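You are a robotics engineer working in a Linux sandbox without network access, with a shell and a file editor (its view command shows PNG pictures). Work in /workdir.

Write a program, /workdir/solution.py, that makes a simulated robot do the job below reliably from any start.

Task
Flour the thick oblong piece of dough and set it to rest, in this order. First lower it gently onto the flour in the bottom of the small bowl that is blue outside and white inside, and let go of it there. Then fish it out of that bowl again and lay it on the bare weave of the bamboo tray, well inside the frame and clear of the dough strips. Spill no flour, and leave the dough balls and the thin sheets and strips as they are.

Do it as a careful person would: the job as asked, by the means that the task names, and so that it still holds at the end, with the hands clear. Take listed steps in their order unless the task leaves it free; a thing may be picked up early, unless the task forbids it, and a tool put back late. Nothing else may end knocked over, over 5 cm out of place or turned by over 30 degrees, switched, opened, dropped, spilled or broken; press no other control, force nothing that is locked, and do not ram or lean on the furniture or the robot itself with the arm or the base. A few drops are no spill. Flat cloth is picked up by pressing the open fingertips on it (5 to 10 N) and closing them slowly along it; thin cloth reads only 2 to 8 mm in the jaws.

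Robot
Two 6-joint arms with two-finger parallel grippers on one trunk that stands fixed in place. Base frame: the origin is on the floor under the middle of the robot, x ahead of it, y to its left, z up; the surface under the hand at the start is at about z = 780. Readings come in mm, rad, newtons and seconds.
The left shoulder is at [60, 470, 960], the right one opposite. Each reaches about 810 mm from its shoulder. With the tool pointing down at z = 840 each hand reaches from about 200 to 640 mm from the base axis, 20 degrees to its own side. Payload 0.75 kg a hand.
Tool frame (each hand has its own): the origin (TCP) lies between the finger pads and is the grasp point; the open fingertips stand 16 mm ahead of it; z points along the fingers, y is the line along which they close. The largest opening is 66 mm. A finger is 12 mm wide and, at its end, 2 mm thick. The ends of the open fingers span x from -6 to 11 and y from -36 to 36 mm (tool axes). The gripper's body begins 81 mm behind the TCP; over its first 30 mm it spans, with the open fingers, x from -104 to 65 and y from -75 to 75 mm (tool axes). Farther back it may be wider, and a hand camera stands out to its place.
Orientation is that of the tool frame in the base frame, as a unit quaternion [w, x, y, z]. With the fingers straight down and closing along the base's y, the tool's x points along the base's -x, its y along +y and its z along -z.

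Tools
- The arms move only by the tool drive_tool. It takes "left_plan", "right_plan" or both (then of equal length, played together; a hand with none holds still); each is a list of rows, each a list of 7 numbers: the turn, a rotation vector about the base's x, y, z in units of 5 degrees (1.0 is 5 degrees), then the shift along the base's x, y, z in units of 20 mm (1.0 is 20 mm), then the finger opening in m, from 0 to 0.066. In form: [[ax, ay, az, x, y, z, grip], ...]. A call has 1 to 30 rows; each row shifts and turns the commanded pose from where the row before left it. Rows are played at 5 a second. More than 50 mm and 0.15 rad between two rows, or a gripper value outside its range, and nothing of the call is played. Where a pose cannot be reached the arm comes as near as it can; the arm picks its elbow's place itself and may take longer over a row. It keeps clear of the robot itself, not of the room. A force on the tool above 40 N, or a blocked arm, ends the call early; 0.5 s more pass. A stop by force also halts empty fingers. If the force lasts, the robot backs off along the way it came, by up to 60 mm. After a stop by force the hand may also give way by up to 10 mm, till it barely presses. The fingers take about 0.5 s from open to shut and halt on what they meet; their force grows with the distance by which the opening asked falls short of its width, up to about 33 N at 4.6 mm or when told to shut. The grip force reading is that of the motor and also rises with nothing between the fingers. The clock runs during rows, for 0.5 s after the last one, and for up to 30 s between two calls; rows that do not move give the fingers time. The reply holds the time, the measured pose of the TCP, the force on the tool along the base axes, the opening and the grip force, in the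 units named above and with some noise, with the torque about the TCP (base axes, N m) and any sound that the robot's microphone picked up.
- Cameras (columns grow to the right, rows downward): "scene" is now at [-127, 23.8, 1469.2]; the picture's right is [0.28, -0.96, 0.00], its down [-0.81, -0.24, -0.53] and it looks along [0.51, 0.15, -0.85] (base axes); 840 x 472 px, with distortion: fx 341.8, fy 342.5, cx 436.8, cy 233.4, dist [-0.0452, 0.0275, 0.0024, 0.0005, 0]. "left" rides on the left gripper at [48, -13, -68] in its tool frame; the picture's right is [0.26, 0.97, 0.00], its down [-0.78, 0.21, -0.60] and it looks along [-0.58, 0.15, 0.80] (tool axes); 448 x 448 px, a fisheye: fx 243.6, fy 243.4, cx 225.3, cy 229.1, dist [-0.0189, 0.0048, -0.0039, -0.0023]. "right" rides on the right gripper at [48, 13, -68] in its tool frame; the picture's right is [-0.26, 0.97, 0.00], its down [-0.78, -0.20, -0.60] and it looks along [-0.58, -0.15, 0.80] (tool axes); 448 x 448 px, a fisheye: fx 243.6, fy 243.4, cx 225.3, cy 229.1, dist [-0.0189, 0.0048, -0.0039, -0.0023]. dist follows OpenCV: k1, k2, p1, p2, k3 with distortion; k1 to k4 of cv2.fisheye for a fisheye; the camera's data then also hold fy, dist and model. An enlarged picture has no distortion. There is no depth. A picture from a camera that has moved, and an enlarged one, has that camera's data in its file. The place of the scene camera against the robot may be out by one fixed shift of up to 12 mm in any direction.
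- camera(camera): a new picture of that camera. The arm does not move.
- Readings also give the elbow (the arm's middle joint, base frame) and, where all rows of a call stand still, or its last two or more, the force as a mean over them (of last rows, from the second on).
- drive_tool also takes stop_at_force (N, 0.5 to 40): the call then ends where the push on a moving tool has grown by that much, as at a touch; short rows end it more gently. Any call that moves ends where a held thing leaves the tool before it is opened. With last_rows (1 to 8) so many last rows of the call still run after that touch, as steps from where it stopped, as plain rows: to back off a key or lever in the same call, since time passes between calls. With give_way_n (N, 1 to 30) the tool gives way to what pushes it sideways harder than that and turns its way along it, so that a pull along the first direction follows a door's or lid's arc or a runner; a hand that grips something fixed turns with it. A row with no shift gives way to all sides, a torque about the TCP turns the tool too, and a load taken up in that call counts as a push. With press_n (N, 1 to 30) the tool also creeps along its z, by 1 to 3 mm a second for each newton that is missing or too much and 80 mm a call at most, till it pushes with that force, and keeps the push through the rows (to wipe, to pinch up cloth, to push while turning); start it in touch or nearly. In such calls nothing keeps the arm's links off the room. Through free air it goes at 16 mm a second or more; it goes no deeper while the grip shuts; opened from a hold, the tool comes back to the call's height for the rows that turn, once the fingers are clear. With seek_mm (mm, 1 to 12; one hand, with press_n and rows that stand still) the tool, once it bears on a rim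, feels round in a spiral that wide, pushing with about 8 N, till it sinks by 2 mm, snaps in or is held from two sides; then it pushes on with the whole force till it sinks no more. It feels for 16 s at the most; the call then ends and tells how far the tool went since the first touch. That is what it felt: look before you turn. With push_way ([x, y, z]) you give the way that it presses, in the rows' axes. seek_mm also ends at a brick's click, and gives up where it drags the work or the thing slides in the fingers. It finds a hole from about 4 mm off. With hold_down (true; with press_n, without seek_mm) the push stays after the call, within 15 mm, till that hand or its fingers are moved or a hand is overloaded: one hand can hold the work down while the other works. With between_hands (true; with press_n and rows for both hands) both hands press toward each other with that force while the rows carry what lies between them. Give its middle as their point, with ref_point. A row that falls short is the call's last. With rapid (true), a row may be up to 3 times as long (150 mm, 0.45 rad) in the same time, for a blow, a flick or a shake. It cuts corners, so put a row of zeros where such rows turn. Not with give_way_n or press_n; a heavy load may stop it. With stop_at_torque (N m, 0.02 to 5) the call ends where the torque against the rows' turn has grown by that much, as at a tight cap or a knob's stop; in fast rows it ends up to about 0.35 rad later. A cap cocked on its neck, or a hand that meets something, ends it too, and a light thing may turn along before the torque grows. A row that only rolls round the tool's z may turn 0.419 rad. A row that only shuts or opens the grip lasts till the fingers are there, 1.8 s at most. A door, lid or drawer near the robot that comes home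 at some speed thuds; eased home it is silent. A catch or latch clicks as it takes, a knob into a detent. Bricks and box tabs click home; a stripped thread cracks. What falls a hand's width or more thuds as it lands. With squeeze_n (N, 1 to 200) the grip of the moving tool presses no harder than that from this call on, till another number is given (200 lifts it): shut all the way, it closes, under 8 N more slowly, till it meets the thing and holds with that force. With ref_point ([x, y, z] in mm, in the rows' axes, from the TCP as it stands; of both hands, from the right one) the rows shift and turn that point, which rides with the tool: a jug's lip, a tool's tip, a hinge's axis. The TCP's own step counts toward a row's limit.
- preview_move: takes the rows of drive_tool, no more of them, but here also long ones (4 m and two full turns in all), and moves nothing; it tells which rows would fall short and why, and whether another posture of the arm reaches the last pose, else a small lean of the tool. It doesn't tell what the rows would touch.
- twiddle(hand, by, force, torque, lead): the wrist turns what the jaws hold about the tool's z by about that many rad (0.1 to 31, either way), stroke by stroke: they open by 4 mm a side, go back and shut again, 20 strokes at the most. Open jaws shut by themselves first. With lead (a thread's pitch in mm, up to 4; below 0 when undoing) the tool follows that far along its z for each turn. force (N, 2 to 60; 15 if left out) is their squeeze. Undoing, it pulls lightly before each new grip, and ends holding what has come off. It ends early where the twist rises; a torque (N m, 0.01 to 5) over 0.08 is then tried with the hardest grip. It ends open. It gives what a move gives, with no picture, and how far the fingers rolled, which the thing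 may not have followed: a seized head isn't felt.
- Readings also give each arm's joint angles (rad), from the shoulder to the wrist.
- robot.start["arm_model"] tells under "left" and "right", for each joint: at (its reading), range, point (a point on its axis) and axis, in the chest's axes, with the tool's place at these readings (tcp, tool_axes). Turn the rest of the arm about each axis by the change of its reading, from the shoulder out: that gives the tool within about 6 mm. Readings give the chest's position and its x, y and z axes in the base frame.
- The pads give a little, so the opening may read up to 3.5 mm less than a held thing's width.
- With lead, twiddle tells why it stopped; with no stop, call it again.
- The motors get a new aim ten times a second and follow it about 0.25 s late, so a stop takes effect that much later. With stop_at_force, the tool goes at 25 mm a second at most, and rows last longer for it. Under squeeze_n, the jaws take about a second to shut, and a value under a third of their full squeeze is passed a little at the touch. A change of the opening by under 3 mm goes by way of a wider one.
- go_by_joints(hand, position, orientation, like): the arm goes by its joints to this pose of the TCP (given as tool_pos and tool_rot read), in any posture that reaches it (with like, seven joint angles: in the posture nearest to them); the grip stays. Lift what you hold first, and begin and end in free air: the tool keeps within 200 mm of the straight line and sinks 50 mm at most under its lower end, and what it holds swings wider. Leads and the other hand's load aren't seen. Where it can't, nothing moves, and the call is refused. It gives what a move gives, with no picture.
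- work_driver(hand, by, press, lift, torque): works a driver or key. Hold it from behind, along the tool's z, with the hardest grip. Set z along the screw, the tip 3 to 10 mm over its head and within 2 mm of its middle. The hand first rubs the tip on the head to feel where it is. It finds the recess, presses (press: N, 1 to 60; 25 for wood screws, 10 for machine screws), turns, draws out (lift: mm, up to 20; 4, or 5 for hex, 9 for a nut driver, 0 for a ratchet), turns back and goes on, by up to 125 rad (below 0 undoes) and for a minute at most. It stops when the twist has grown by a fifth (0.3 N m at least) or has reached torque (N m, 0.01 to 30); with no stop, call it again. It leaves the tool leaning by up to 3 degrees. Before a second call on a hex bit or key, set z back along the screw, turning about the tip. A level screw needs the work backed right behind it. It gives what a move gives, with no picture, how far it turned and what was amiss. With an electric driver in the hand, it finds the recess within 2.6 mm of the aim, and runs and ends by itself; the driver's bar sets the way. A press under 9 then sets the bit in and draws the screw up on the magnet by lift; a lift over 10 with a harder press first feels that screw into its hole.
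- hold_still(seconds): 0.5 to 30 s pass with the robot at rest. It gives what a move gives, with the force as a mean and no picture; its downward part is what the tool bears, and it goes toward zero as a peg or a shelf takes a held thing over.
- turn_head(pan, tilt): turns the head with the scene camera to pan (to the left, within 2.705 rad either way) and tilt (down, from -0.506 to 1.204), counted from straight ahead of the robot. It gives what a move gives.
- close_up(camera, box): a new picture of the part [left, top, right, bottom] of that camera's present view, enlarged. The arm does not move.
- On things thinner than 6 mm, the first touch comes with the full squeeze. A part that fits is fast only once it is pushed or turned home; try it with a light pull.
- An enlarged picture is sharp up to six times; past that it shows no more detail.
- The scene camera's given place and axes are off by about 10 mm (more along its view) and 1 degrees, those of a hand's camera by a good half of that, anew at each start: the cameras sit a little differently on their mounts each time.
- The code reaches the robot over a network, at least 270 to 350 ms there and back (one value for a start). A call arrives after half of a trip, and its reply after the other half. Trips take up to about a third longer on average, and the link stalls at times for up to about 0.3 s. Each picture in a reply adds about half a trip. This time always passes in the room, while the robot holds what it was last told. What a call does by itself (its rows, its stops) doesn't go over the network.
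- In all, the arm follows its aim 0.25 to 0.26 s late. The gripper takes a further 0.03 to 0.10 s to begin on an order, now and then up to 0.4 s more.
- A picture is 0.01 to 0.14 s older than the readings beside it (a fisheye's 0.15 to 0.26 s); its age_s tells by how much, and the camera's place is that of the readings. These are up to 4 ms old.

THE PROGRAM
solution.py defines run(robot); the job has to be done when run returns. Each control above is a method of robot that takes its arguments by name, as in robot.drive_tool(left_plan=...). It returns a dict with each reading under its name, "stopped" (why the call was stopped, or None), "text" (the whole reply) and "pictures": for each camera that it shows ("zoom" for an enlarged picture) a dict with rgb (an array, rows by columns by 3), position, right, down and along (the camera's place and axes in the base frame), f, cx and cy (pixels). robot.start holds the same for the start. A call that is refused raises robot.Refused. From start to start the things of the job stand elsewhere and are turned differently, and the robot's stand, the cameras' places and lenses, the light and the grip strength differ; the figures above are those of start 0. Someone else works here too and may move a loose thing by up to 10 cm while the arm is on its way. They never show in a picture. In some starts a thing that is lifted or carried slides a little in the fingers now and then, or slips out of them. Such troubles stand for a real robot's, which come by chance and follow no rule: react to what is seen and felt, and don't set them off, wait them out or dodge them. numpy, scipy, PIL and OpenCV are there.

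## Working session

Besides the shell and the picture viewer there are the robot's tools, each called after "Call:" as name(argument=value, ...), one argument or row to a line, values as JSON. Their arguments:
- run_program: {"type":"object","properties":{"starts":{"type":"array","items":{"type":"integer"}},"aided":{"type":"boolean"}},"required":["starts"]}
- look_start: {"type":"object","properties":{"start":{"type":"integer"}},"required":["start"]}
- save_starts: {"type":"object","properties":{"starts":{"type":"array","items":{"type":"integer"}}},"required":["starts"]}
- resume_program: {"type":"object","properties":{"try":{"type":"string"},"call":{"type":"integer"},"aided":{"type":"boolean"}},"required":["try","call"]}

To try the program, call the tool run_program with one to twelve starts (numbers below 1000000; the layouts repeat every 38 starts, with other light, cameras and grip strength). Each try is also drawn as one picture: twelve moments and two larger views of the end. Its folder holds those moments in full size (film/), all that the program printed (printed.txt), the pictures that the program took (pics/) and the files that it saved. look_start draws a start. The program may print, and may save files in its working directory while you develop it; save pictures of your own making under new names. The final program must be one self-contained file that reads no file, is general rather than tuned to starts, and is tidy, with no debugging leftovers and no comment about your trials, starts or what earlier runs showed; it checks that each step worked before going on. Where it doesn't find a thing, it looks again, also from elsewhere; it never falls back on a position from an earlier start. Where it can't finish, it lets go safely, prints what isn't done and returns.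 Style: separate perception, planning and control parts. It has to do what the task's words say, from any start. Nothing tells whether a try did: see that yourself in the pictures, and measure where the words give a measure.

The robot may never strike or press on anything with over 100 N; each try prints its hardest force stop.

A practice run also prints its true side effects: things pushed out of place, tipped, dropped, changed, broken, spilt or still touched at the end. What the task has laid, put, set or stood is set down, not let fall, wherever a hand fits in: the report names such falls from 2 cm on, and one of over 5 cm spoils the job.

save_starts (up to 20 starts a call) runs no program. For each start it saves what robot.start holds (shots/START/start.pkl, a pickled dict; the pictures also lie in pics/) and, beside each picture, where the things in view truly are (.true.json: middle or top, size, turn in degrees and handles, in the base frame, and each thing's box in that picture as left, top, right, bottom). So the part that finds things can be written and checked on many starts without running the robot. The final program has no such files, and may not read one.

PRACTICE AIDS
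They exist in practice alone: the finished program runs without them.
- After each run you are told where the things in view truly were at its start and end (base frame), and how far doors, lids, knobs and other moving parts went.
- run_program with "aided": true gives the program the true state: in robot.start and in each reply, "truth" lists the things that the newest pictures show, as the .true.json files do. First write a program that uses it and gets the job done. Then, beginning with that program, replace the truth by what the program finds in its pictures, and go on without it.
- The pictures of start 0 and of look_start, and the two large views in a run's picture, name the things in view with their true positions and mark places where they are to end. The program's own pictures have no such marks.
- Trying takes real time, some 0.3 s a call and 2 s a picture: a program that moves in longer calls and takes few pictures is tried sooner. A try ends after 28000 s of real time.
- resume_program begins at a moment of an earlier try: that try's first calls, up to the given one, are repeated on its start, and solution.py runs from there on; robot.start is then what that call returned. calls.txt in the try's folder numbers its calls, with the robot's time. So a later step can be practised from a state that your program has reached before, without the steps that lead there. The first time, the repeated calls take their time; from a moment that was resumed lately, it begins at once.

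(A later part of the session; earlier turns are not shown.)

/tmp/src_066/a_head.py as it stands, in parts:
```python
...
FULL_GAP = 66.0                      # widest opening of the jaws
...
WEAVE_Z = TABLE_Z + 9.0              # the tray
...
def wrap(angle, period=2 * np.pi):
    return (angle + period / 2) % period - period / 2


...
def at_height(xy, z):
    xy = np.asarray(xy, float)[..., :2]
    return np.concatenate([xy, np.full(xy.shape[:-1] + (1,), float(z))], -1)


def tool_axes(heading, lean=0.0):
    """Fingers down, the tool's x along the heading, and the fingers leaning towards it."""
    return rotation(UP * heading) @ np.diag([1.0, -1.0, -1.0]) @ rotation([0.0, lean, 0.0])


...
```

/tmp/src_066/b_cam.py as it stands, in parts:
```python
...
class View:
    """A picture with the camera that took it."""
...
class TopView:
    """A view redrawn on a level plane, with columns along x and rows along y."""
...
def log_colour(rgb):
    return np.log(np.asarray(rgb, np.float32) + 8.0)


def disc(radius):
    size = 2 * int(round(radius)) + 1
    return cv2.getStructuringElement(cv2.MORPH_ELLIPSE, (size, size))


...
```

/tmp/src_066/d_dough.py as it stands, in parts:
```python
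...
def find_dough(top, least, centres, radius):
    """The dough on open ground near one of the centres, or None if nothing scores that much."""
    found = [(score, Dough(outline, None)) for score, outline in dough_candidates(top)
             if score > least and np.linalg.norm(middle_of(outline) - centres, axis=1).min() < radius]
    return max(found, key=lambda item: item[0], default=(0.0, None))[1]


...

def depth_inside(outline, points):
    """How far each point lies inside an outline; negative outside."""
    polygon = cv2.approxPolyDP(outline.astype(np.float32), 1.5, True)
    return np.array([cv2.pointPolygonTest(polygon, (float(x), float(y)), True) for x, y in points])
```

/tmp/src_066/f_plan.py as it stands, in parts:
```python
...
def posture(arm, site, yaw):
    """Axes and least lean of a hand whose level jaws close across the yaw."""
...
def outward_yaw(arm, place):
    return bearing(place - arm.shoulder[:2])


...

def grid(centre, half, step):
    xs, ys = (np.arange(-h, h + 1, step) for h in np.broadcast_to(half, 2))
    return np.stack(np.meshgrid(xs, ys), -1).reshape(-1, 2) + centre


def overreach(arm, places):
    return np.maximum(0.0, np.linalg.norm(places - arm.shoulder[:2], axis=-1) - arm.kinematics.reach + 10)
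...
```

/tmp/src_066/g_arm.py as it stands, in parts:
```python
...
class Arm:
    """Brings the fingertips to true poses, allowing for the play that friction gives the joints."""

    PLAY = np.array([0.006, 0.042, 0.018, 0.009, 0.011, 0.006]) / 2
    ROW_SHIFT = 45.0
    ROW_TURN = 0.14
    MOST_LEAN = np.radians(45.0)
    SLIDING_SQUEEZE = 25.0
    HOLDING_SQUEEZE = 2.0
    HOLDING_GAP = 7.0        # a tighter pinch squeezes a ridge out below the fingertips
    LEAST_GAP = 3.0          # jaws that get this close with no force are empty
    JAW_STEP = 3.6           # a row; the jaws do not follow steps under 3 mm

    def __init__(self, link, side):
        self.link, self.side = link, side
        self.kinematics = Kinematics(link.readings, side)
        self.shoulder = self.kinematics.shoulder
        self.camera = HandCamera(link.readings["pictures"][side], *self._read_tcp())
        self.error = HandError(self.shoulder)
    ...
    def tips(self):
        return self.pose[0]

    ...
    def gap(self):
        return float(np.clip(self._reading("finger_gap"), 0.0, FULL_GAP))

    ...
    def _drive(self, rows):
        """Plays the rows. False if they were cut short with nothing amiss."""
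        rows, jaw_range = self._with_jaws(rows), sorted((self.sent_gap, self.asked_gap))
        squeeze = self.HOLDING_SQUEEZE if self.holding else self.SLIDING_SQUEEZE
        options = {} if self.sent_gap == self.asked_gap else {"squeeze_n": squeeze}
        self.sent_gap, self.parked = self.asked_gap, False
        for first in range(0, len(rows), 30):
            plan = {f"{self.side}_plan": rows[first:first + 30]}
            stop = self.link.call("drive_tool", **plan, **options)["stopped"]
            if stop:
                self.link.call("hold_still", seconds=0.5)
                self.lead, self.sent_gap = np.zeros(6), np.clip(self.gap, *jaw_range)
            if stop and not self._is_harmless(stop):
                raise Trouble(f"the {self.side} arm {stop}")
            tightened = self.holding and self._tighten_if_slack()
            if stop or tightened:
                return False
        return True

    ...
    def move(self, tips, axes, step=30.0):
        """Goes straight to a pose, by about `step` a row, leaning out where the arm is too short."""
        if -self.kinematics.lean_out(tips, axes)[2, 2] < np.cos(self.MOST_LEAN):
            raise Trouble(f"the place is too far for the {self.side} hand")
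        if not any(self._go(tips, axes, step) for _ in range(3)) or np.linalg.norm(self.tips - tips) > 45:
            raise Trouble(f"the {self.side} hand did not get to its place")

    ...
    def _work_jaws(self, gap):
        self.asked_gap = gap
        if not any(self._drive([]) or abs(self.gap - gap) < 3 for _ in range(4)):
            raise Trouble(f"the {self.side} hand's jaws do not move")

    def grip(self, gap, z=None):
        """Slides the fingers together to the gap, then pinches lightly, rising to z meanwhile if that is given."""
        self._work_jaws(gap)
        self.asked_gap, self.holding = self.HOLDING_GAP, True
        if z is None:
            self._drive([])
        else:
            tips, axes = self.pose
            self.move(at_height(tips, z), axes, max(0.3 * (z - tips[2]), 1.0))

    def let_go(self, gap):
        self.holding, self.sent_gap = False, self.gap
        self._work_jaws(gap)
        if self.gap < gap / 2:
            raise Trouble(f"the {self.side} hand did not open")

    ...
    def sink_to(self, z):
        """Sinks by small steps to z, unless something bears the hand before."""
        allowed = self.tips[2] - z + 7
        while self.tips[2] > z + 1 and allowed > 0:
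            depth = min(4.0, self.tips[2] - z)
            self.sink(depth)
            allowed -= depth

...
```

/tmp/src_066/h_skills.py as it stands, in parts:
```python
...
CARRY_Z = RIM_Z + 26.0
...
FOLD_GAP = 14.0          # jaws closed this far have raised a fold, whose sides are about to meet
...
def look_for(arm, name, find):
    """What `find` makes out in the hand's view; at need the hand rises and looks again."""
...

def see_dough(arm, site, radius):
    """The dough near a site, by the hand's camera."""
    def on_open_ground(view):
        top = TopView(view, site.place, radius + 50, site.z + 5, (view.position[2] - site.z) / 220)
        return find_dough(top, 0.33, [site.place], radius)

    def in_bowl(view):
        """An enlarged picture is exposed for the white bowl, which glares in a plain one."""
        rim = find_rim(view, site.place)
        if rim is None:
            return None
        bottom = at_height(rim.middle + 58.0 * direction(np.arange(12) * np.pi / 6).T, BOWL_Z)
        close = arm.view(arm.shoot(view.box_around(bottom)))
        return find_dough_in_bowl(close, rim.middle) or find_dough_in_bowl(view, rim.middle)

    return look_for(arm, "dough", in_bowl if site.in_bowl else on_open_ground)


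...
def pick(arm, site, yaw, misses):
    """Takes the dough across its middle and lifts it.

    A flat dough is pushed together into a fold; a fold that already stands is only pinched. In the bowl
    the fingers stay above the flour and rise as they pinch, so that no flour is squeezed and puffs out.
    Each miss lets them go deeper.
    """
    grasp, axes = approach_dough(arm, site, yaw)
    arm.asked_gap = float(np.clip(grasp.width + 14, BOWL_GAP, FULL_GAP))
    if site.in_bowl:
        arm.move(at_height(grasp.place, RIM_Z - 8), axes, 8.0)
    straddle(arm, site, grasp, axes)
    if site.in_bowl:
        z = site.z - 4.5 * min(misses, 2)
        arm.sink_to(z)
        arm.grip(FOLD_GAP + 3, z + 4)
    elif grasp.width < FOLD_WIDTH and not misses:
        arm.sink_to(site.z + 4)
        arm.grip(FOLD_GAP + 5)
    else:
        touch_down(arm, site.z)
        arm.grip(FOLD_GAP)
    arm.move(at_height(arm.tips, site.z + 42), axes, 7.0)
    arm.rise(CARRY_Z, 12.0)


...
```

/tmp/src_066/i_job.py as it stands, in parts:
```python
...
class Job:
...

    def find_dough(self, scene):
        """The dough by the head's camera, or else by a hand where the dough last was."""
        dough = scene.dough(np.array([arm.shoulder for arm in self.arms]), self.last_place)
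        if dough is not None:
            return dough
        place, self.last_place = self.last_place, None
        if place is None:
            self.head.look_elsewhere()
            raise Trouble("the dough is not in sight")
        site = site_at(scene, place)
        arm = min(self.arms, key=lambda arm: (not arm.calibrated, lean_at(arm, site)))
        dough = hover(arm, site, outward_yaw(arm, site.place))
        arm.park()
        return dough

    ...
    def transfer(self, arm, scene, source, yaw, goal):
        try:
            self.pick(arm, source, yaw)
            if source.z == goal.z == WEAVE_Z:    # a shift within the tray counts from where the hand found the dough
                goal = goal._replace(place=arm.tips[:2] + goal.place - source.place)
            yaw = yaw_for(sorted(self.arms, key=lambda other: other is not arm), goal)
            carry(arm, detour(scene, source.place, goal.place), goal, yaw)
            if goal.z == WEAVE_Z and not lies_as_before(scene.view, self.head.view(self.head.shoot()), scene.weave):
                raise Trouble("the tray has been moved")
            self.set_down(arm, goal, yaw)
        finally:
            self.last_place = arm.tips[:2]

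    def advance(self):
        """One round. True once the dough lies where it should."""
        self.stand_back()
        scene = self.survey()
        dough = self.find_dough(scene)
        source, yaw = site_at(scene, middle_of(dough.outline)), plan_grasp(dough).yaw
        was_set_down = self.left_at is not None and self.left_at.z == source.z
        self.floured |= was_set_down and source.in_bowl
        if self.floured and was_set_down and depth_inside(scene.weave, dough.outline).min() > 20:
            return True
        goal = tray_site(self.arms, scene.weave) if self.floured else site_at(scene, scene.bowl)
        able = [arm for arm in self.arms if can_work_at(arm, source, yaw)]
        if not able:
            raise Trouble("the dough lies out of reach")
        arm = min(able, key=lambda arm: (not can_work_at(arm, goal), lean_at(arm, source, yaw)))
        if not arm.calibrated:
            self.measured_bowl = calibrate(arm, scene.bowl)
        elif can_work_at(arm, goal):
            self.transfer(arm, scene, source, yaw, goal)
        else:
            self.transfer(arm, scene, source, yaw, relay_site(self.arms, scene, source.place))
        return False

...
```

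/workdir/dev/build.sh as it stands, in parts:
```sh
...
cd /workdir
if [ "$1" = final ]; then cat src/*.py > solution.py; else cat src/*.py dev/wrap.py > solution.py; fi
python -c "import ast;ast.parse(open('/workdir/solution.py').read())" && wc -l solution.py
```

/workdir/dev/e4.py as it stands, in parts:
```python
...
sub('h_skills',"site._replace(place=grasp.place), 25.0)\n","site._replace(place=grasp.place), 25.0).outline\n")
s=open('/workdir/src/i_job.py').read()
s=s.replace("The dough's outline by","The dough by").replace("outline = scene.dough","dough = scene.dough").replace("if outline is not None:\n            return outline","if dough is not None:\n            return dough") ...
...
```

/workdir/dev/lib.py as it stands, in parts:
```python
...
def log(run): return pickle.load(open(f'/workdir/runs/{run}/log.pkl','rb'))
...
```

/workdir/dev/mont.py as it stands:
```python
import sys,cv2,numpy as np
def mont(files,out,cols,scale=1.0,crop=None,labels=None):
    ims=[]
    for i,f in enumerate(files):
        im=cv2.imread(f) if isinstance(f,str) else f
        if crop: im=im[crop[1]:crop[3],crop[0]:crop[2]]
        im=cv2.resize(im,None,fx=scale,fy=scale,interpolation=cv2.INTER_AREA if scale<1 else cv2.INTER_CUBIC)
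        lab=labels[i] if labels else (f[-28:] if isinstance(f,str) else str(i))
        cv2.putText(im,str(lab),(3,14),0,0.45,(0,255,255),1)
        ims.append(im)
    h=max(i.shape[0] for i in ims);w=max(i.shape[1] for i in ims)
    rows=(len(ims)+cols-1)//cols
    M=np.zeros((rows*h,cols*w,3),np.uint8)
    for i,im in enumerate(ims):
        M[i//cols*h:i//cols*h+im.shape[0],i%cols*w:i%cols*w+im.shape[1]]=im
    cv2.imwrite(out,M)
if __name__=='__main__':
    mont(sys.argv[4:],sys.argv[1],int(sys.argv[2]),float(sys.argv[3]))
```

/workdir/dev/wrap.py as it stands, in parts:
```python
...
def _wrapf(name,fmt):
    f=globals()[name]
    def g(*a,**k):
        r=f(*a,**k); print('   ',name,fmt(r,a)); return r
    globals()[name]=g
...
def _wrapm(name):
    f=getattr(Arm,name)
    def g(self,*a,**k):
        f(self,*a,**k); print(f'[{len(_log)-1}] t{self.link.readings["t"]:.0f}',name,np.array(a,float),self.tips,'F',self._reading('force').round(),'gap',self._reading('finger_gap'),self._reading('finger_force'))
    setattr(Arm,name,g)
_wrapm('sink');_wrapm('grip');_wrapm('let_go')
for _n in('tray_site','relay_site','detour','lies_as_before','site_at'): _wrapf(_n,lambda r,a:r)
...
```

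Call:
resume_program(
  try="066_start199",
  call=80,
)

```text
start 199: the program ran to its end; ended at 173 s after 9 calls; force stops 0; side effects: dough piece is still touched; picture: runs/072_start199/film.png
truly, at the start (base frame, mm): flattened dough piece middle [427.0, -265.0, 784.0]; cereal bowl middle [322.0, 58.0, 814.0], turned -89.0 degrees; bamboo tray middle [730.0, 373.0, 796.0], turned -90.0 degrees; floury dough bowl middle [608.0, 8.0, 827.0], turned -90.0 degrees; dough lump middle [616.0, 24.0, 827.0]; purple spatula middle [522.0, -346.0, 784.0], turned -151.0 degrees
truly, at the end (base frame, mm): flattened dough piece middle [317.0, 62.0, 844.0]; cereal bowl middle [322.0, 58.0, 814.0], turned -89.0 degrees; bamboo tray middle [730.0, 373.0, 796.0], turned -90.0 degrees; pasta machine crank middle [503.0, -545.0, 871.0], turned to -0.0 degrees (shut 0.0, open 360.0); floury dough bowl middle [608.0, 8.0, 827.0], turned -90.0 degrees; dough lump middle [616.0, 24.0, 827.0]; plain roller middle [566.0, -598.0, 880.0], turned to -0.0 degrees (shut 0.0, open 360.0); left wide noodle roller middle [563.0, -649.0, 887.0], turned to 0.0 degrees (shut 0.0, open 360.0); right wide noodle roller middle [562.0, -666.0, 887.0], turned to 0.0 degrees (shut 0.0, open 360.0); left fine noodle roller middle [561.0, -685.0, 887.0], turned to 0.0 degrees (shut 0.0, open 360.0); right fine noodle roller middle [560.0, -702.0, 887.0], turned to 0.0 degrees (shut 0.0, open 360.0); thickness dial middle [668.0, -586.0, 880.0], turned to 45.0 degrees (shut 0.0, open 270.0); purple spatula middle [522.0, -346.0, 784.0], turned -151.0 degrees
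truly, parts that move: pasta machine crank turns from 0 (shut) to 360 (open) degrees: -0 at the start, -0 to -0 on the way, -0 at the end; plain roller turns from 0 (shut) to 360 (open) degrees: -0 at the start, -0 to -0 on the way, -0 at the end; left wide noodle roller turns from 0 (shut) to 360 (open) degrees: 0 at the start, 0 to 0 on the way, 0 at the end; right wide noodle roller turns from 0 (shut) to 360 (open) degrees: 0 at the start, 0 to 0 on the way, 0 at the end; left fine noodle roller turns from 0 (shut) to 360 (open) degrees: 0 at the start, 0 to 0 on the way, 0 at the end; right fine noodle roller turns from 0 (shut) to 360 (open) degrees: 0 at the start, 0 to 0 on the way, 0 at the end; thickness dial turns from 0 (shut) to 270 (open) degrees: 45 at the start, 45 to 45 on the way, 45 at the end
j17 818.7 17.5 0.0 t 151.7 
j13.3 816.6 13.5 1.0 t 157.5 
j9.7 816.4 10.2 0.6 t 159.2 
j6.1 816.2 5.5 6.8 t 160.9 
j6.1 823.2 5.9 0.6 t 163.2 
j2.8 825.2 3.5 4.0 t 165.0 
h 825.8 3.5 3.9 t 166.8 
j2.8 863.0 3.4 3.3 t 168.8 
h 865.7 3.4 4.2 t 172.7
```

Call:
resume_program(
  try="065_start177",
  call=102,
)

```text
start 177: the program ran to its end; ended at 192 s after 9 calls; force stops 0; side effects: dough piece is still touched; picture: runs/073_start177/film.png
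truly, at the start (base frame, mm): flattened dough piece middle [427.0, -215.0, 784.0]; cereal bowl middle [347.0, 143.0, 814.0], turned -83.0 degrees; bamboo tray middle [683.0, 469.0, 796.0], turned -89.0 degrees; floury dough bowl middle [608.0, 58.0, 827.0], turned -90.0 degrees; dough lump middle [616.0, 74.0, 827.0]
truly, at the end (base frame, mm): flattened dough piece middle [340.0, 141.0, 851.0]; cereal bowl middle [347.0, 143.0, 814.0], turned -83.0 degrees; bamboo tray middle [683.0, 469.0, 796.0], turned -89.0 degrees; floury dough bowl middle [608.0, 58.0, 827.0], turned -90.0 degrees; dough lump middle [616.0, 74.0, 827.0]; pasta machine crank middle [503.0, -495.0, 871.0], turned to -0.0 degrees (shut 0.0, open 360.0); left wide noodle roller middle [563.0, -600.0, 887.0], turned to 0.0 degrees (shut 0.0, open 360.0); right wide noodle roller middle [562.0, -617.0, 887.0], turned to 0.0 degrees (shut 0.0, open 360.0); left fine noodle roller middle [561.0, -635.0, 887.0], turned to 0.0 degrees (shut 0.0, open 360.0); plain roller middle [566.0, -548.0, 880.0], turned to -0.0 degrees (shut 0.0, open 360.0); right fine noodle roller middle [560.0, -652.0, 887.0], turned to 0.0 degrees (shut 0.0, open 360.0); thickness dial middle [668.0, -536.0, 880.0], turned to 45.0 degrees (shut 0.0, open 270.0)
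truly, parts that move: pasta machine crank turns from 0 (shut) to 360 (open) degrees: -0 at the start, -0 to -0 on the way, -0 at the end; right wide noodle roller turns from 0 (shut) to 360 (open) degrees: 0 at the start, 0 to 0 on the way, 0 at the end; plain roller turns from 0 (shut) to 360 (open) degrees: -0 at the start, -0 to -0 on the way, -0 at the end; right fine noodle roller turns from 0 (shut) to 360 (open) degrees: 0 at the start, 0 to 0 on the way, 0 at the end; thickness dial turns from 0 (shut) to 270 (open) degrees: 45 at the start, 45 to 45 on the way, 45 at the end; left wide noodle roller turns from 0 (shut) to 360 (open) degrees: 0 at the start, 0 to 0 on the way, 0 at the end; left fine noodle roller turns from 0 (shut) to 360 (open) degrees: 0 at the start, 0 to 0 on the way, 0 at the end
j17 817.8 16.6 0.4 t 176.8 
j13.3 817.5 13.7 0.9 t 178.3 
j9.7 817.2 9.9 0.4 t 179.4 
j6.1 816.9 10.5 0.0 t 181.2 
j6.1 827.6 6.1 2.7 t 183.0 
j2.8 828.1 6.1 2.4 t 184.0 
h 829.1 6.1 2.5 t 185.8 
j2.8 869.0 6.0 2.7 t 187.8 
h 870.8 6.0 2.3 t 191.6
```

Call:
resume_program(
  try="065_start158",
  call=103,
)

```text
start 158: the program ran to its end; ended at 198 s after 8 calls; force stops 0; side effects: dough piece is still touched; picture: runs/074_start158/film.png
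truly, at the start (base frame, mm): flattened dough piece middle [427.0, -215.0, 784.0]; cereal bowl middle [328.0, 155.0, 814.0], turned 115.0 degrees; bamboo tray middle [730.0, 423.0, 796.0], turned -90.0 degrees; floury dough bowl middle [608.0, 58.0, 827.0], turned -90.0 degrees; dough lump middle [616.0, 74.0, 827.0]; purple spatula middle [522.0, -296.0, 784.0], turned -151.0 degrees
truly, at the end (base frame, mm): flattened dough piece middle [322.0, 157.0, 841.0]; cereal bowl middle [328.0, 155.0, 814.0], turned 115.0 degrees; bamboo tray middle [730.0, 423.0, 796.0], turned -90.0 degrees; pasta machine crank middle [503.0, -495.0, 871.0], turned to -0.0 degrees (shut 0.0, open 360.0); floury dough bowl middle [608.0, 58.0, 827.0], turned -90.0 degrees; dough lump middle [616.0, 74.0, 827.0]; left wide noodle roller middle [563.0, -599.0, 887.0], turned to 0.0 degrees (shut 0.0, open 360.0); right wide noodle roller middle [562.0, -616.0, 887.0], turned to 0.0 degrees (shut 0.0, open 360.0); plain roller middle [566.0, -548.0, 880.0], turned to -0.0 degrees (shut 0.0, open 360.0); left fine noodle roller middle [561.0, -635.0, 887.0], turned to 0.0 degrees (shut 0.0, open 360.0); right fine noodle roller middle [560.0, -652.0, 887.0], turned to 0.0 degrees (shut 0.0, open 360.0); thickness dial middle [668.0, -536.0, 880.0], turned to 45.0 degrees (shut 0.0, open 270.0)
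truly, parts that move: pasta machine crank turns from 0 (shut) to 360 (open) degrees: -0 at the start, -0 to -0 on the way, -0 at the end; right wide noodle roller turns from 0 (shut) to 360 (open) degrees: 0 at the start, 0 to 0 on the way, 0 at the end; plain roller turns from 0 (shut) to 360 (open) degrees: -0 at the start, -0 to -0 on the way, -0 at the end; left fine noodle roller turns from 0 (shut) to 360 (open) degrees: 0 at the start, 0 to 0 on the way, 0 at the end; right fine noodle roller turns from 0 (shut) to 360 (open) degrees: 0 at the start, 0 to 0 on the way, 0 at the end; thickness dial turns from 0 (shut) to 270 (open) degrees: 45 at the start, 45 to 45 on the way, 45 at the end; left wide noodle roller turns from 0 (shut) to 360 (open) degrees: 0 at the start, 0 to 0 on the way, 0 at the end
j17 815.5 16.9 0.1 t 184.1 
j13.3 815.2 13.7 0.1 t 185.6 
j9.7 815.0 9.8 1.4 t 186.8 
j9.7 827.3 9.6 0.2 t 188.6 
j6.3999999999999995 828.9 10.8 0.2 t 190.1 
h 829.3 6.4 1.4 t 191.9 
j6.3999999999999995 868.1 6.3 1.2 t 194.0 
h 869.9 5.9 0.9 t 197.8
```

```bash
cd /workdir/dev && python - <<'E'
from lib import *
for want in (14,17,19):
    o=[]
    for d in sorted(glob.glob('/workdir/runs/06[14]*')):
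        L=log(d.split('/')[-1])
        for i,(n,k,r) in enumerate(L):
            for h in('left','right'):
                if h+'_plan' in k and abs(k[h+'_plan'][-1][6]*1000-want)<.01: o.append(f"{r[h+'_finger_gap']}/{r[h+'_finger_force']:.0f}"+('S' if r['stopped'] else ''))
    print(want,' '.join(o))
E
```

```text
14 14.6/2 41.8/4S 13.2/2 14.9/4 13.8/1S 13.8/0S 13.1/5 17.0/1S 14.1/5 13.5/0S 13.1/6 15.3/4 13.7/0S 14.3/0S 27.1/0S 16.9/0S 39.8/0S 12.7/3 14.7/1S 13.4/0S 13.0/8 16.6/1S 14.2/6 15.8/3S 19.9/1S 11.4/3 15.4/4
17 17.4/0 16.7/0 17.7/0 16.9/0 17.4/0 16.9/0 17.3/0 17.2/0 17.1/0 17.1/0 17.5/0 17.0/0 17.3/0 17.5/0 17.3/0 17.2/0 16.9/0 16.8/1 17.1/1 16.4/0 17.4/0 16.8/0 17.2/0 17.1/0 17.4/0
19 18.7/0 19.1/0 18.4/0 19.2/0 19.2/1 18.9/0 19.0/0 21.9/0
```

```bash
cd /workdir && python - <<'E'
def edit(f,*pairs):
    s=open(f).read()
    for a,b in pairs:
        assert s.count(a)==1,a
        s=s.replace(a,b)
    open(f,'w').write(s)
s=open('src/g_arm.py').read()
old=s[s.index('    def grip(self'):s.index('    def let_go')]
edit('src/g_arm.py',(old,'''    def grip(self, gap):
        """Slides the fingers together to the gap, then holds with a light squeeze."""
        self._work_jaws(gap)
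        self.asked_gap, self.holding = self.HOLDING_GAP, True
        self._drive([])

    def grip_by_steps(self):
        """Closes slowly to a fixed gap. Unlike closing to a squeeze, that does not overshoot at the touch."""
        for steps in (3, 2, 1, 0, 0):
            self._work_jaws(self.PINCH_GAP + steps * self.JAW_STEP)
        self.holding = True

'''),("    SLIDING_SQUEEZE = 25.0\n","    FULL_SQUEEZE = 200.0\n"),("else self.SLIDING_SQUEEZE","else self.FULL_SQUEEZE"),
("""    HOLDING_GAP = 7.0        # a tighter pinch squeezes a ridge out below the fingertips
""","""    HOLDING_GAP = 7.0        # a squeeze that goes on past this presses a ridge out below the fingertips
    PINCH_GAP = 6.3          # holds a fold with no squeeze to follow it
"""))
edit('src/h_skills.py',("""        z = site.z - 4.5 * min(misses, 2)
        arm.sink_to(z)
        arm.grip(FOLD_GAP + 3, z + 4)
""","""        arm.sink_to(site.z - 4.0 * min(misses, 2))
        arm.grip_by_steps()
"""),("arm.grip(FOLD_GAP + 5)","arm.grip(FOLD_GAP - 3)"),
("stay above the flour and rise as they pinch, so that","stay above the flour and close slowly, so that"),
("def see_dough(",'''def sight_weave(arm, scene, site):
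    """A site on the tray as the empty hand's camera finds it, or else as the head's less exact one did."""
    arm.asked_gap = FULL_GAP
    arm.move(at_height(site.place, CARRY_Z + 50), posture(arm, site, outward_yaw(arm, site.place))[0])
    with suppress(Trouble):
        return site._replace(place=look_for(arm, "weave", lambda view: find_spot(view, scene.view, site.place)))
    return site


def see_dough('''))
edit('src/d_dough.py',("def depth_inside(",'''def strand_pattern(view, centre, half):
    """The weave's light and dark strands from above, without the evenly spaced holes between them."""
    top = TopView(view, centre, half, WEAVE_Z, 2.0)
    shade = cv2.morphologyEx(cv2.GaussianBlur(log_colour(top.rgb[..., 0]), (0, 0), 0.7), cv2.MORPH_CLOSE, disc(2))
    detail = cv2.GaussianBlur(shade, (0, 0), 1.0) - cv2.GaussianBlur(shade, (0, 0), 2.0)
    return np.tanh(100 * detail) * ndimage.binary_erosion(top.seen, iterations=3)


def find_spot(view, other, place):
    """Where a view shows the spot of the weave that the other shows at the place, or None if that is unclear."""
    spot, around = strand_pattern(other, place, 160.0), strand_pattern(view, place, 230.0)
    turned = (ndimage.rotate(spot, degrees, reshape=False, order=1) for degrees in np.arange(-6.0, 6.1, 1.5))
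    match = np.max([cv2.matchTemplate(around, pattern, cv2.TM_CCORR) for pattern in turned], axis=0).ravel()
    places = grid(place, 70.0, 2.0)
    best = places[match.argmax()]
    return best if match.max() > 1.2 * match[np.linalg.norm(places - best, axis=1) > 12].max() else None


def depth_inside('''))
g='''def grid(centre, half, step):
    xs, ys = (np.arange(-h, h + 1, step) for h in np.broadcast_to(half, 2))
    return np.stack(np.meshgrid(xs, ys), -1).reshape(-1, 2) + centre


'''
edit('src/f_plan.py',(g,''))
edit('src/a_head.py',('def tool_axes(',g+'def tool_axes('))
edit('src/i_job.py',("""        try:
            self.pick(arm, source, yaw)
            if source.z == goal.z == WEAVE_Z:    # a shift within the tray counts from where the hand found the dough
                goal = goal._replace(place=arm.tips[:2] + goal.place - source.place)
""","""        to_tray = goal.z == WEAVE_Z
        if to_tray:
            goal = sight_weave(arm, scene, goal)
        try:
            self.pick(arm, source, yaw)
"""),("if goal.z == WEAVE_Z and not lies","if to_tray and not lies"),
('''    def find_dough(self, scene):
        """The dough by the head's camera, or else by a hand where the dough last was."""
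        dough = scene.dough(np.array([arm.shoulder for arm in self.arms]), self.last_place)
        if dough is not None:
            return dough
''','''    def search_by_hand(self, scene):
        """The dough as a hand sees it, looking where the dough last was."""
'''),("""        dough = self.find_dough(scene)
""","""        in_scene = scene.dough(np.array([arm.shoulder for arm in self.arms]), self.last_place)
        dough = in_scene or self.search_by_hand(scene)
"""),("if self.floured and was_set_down and depth","if self.floured and was_set_down and in_scene and depth"))
edit('dev/wrap.py',("_wrapm('sink');","_wrapf('find_spot',lambda r,a:None if r is None else r-a[2]);_wrapm('grip_by_steps');_wrapm('sink');"))
E
dev/build.sh; awk 'length>120' src/*.py; cd dev; python - <<'E'
from lib import *
for name,vd,hp in pickle.load(open('/tmp/pairs.pkl','rb')):
    v=View.__new__(View); v.__dict__=vd; c=v.tips[:2]; t=time.time(); r=find_spot(v,View(hp),c); print(name,r if r is None else r-c,round(time.time()-t,2))
E
timeout 500 python mock.py "none sliptray" 2>&1 | cut -c1-150 | tail -20
```

```text
1398 solution.py
163128_left [-10.  -4.] 0.06
163131_left [-10.  -4.] 0.04
163133_left [-10.  -2.] 0.04
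163169_left [-10.  -2.] 0.04
218159_left [ 2. 14.] 0.04
start22_88 [20.  2.] 0.04
start22_90 [18.  2.] 0.04
## none
  picked right [0.2 0.1 2.9]
  released at [299.  89. 802.] fall 13 bowl off 1
  picked left [-0.5  1.8 14.6]
  released at [625. 386. 782.] fall -7 bowl off 440
Done: the floured dough rests on the tray's bare weave. | 91 | calls
## sliptray
  picked right [0.3 0.1 2.8]
  released at [299.  89. 802.] fall 13 bowl off 2
  picked left [-0.5  2.  14.7]
  EVENT sliptray
  released at [625. 378. 858.] fall 69 bowl off 434
  picked left [0.8 0.1 4.2]
  released at [624. 380. 793.] fall 4 bowl off 434
Looking again, since the left hand has lost the dough. | Done: the floured dough rests on the tray's bare weave. | 118 | calls
```

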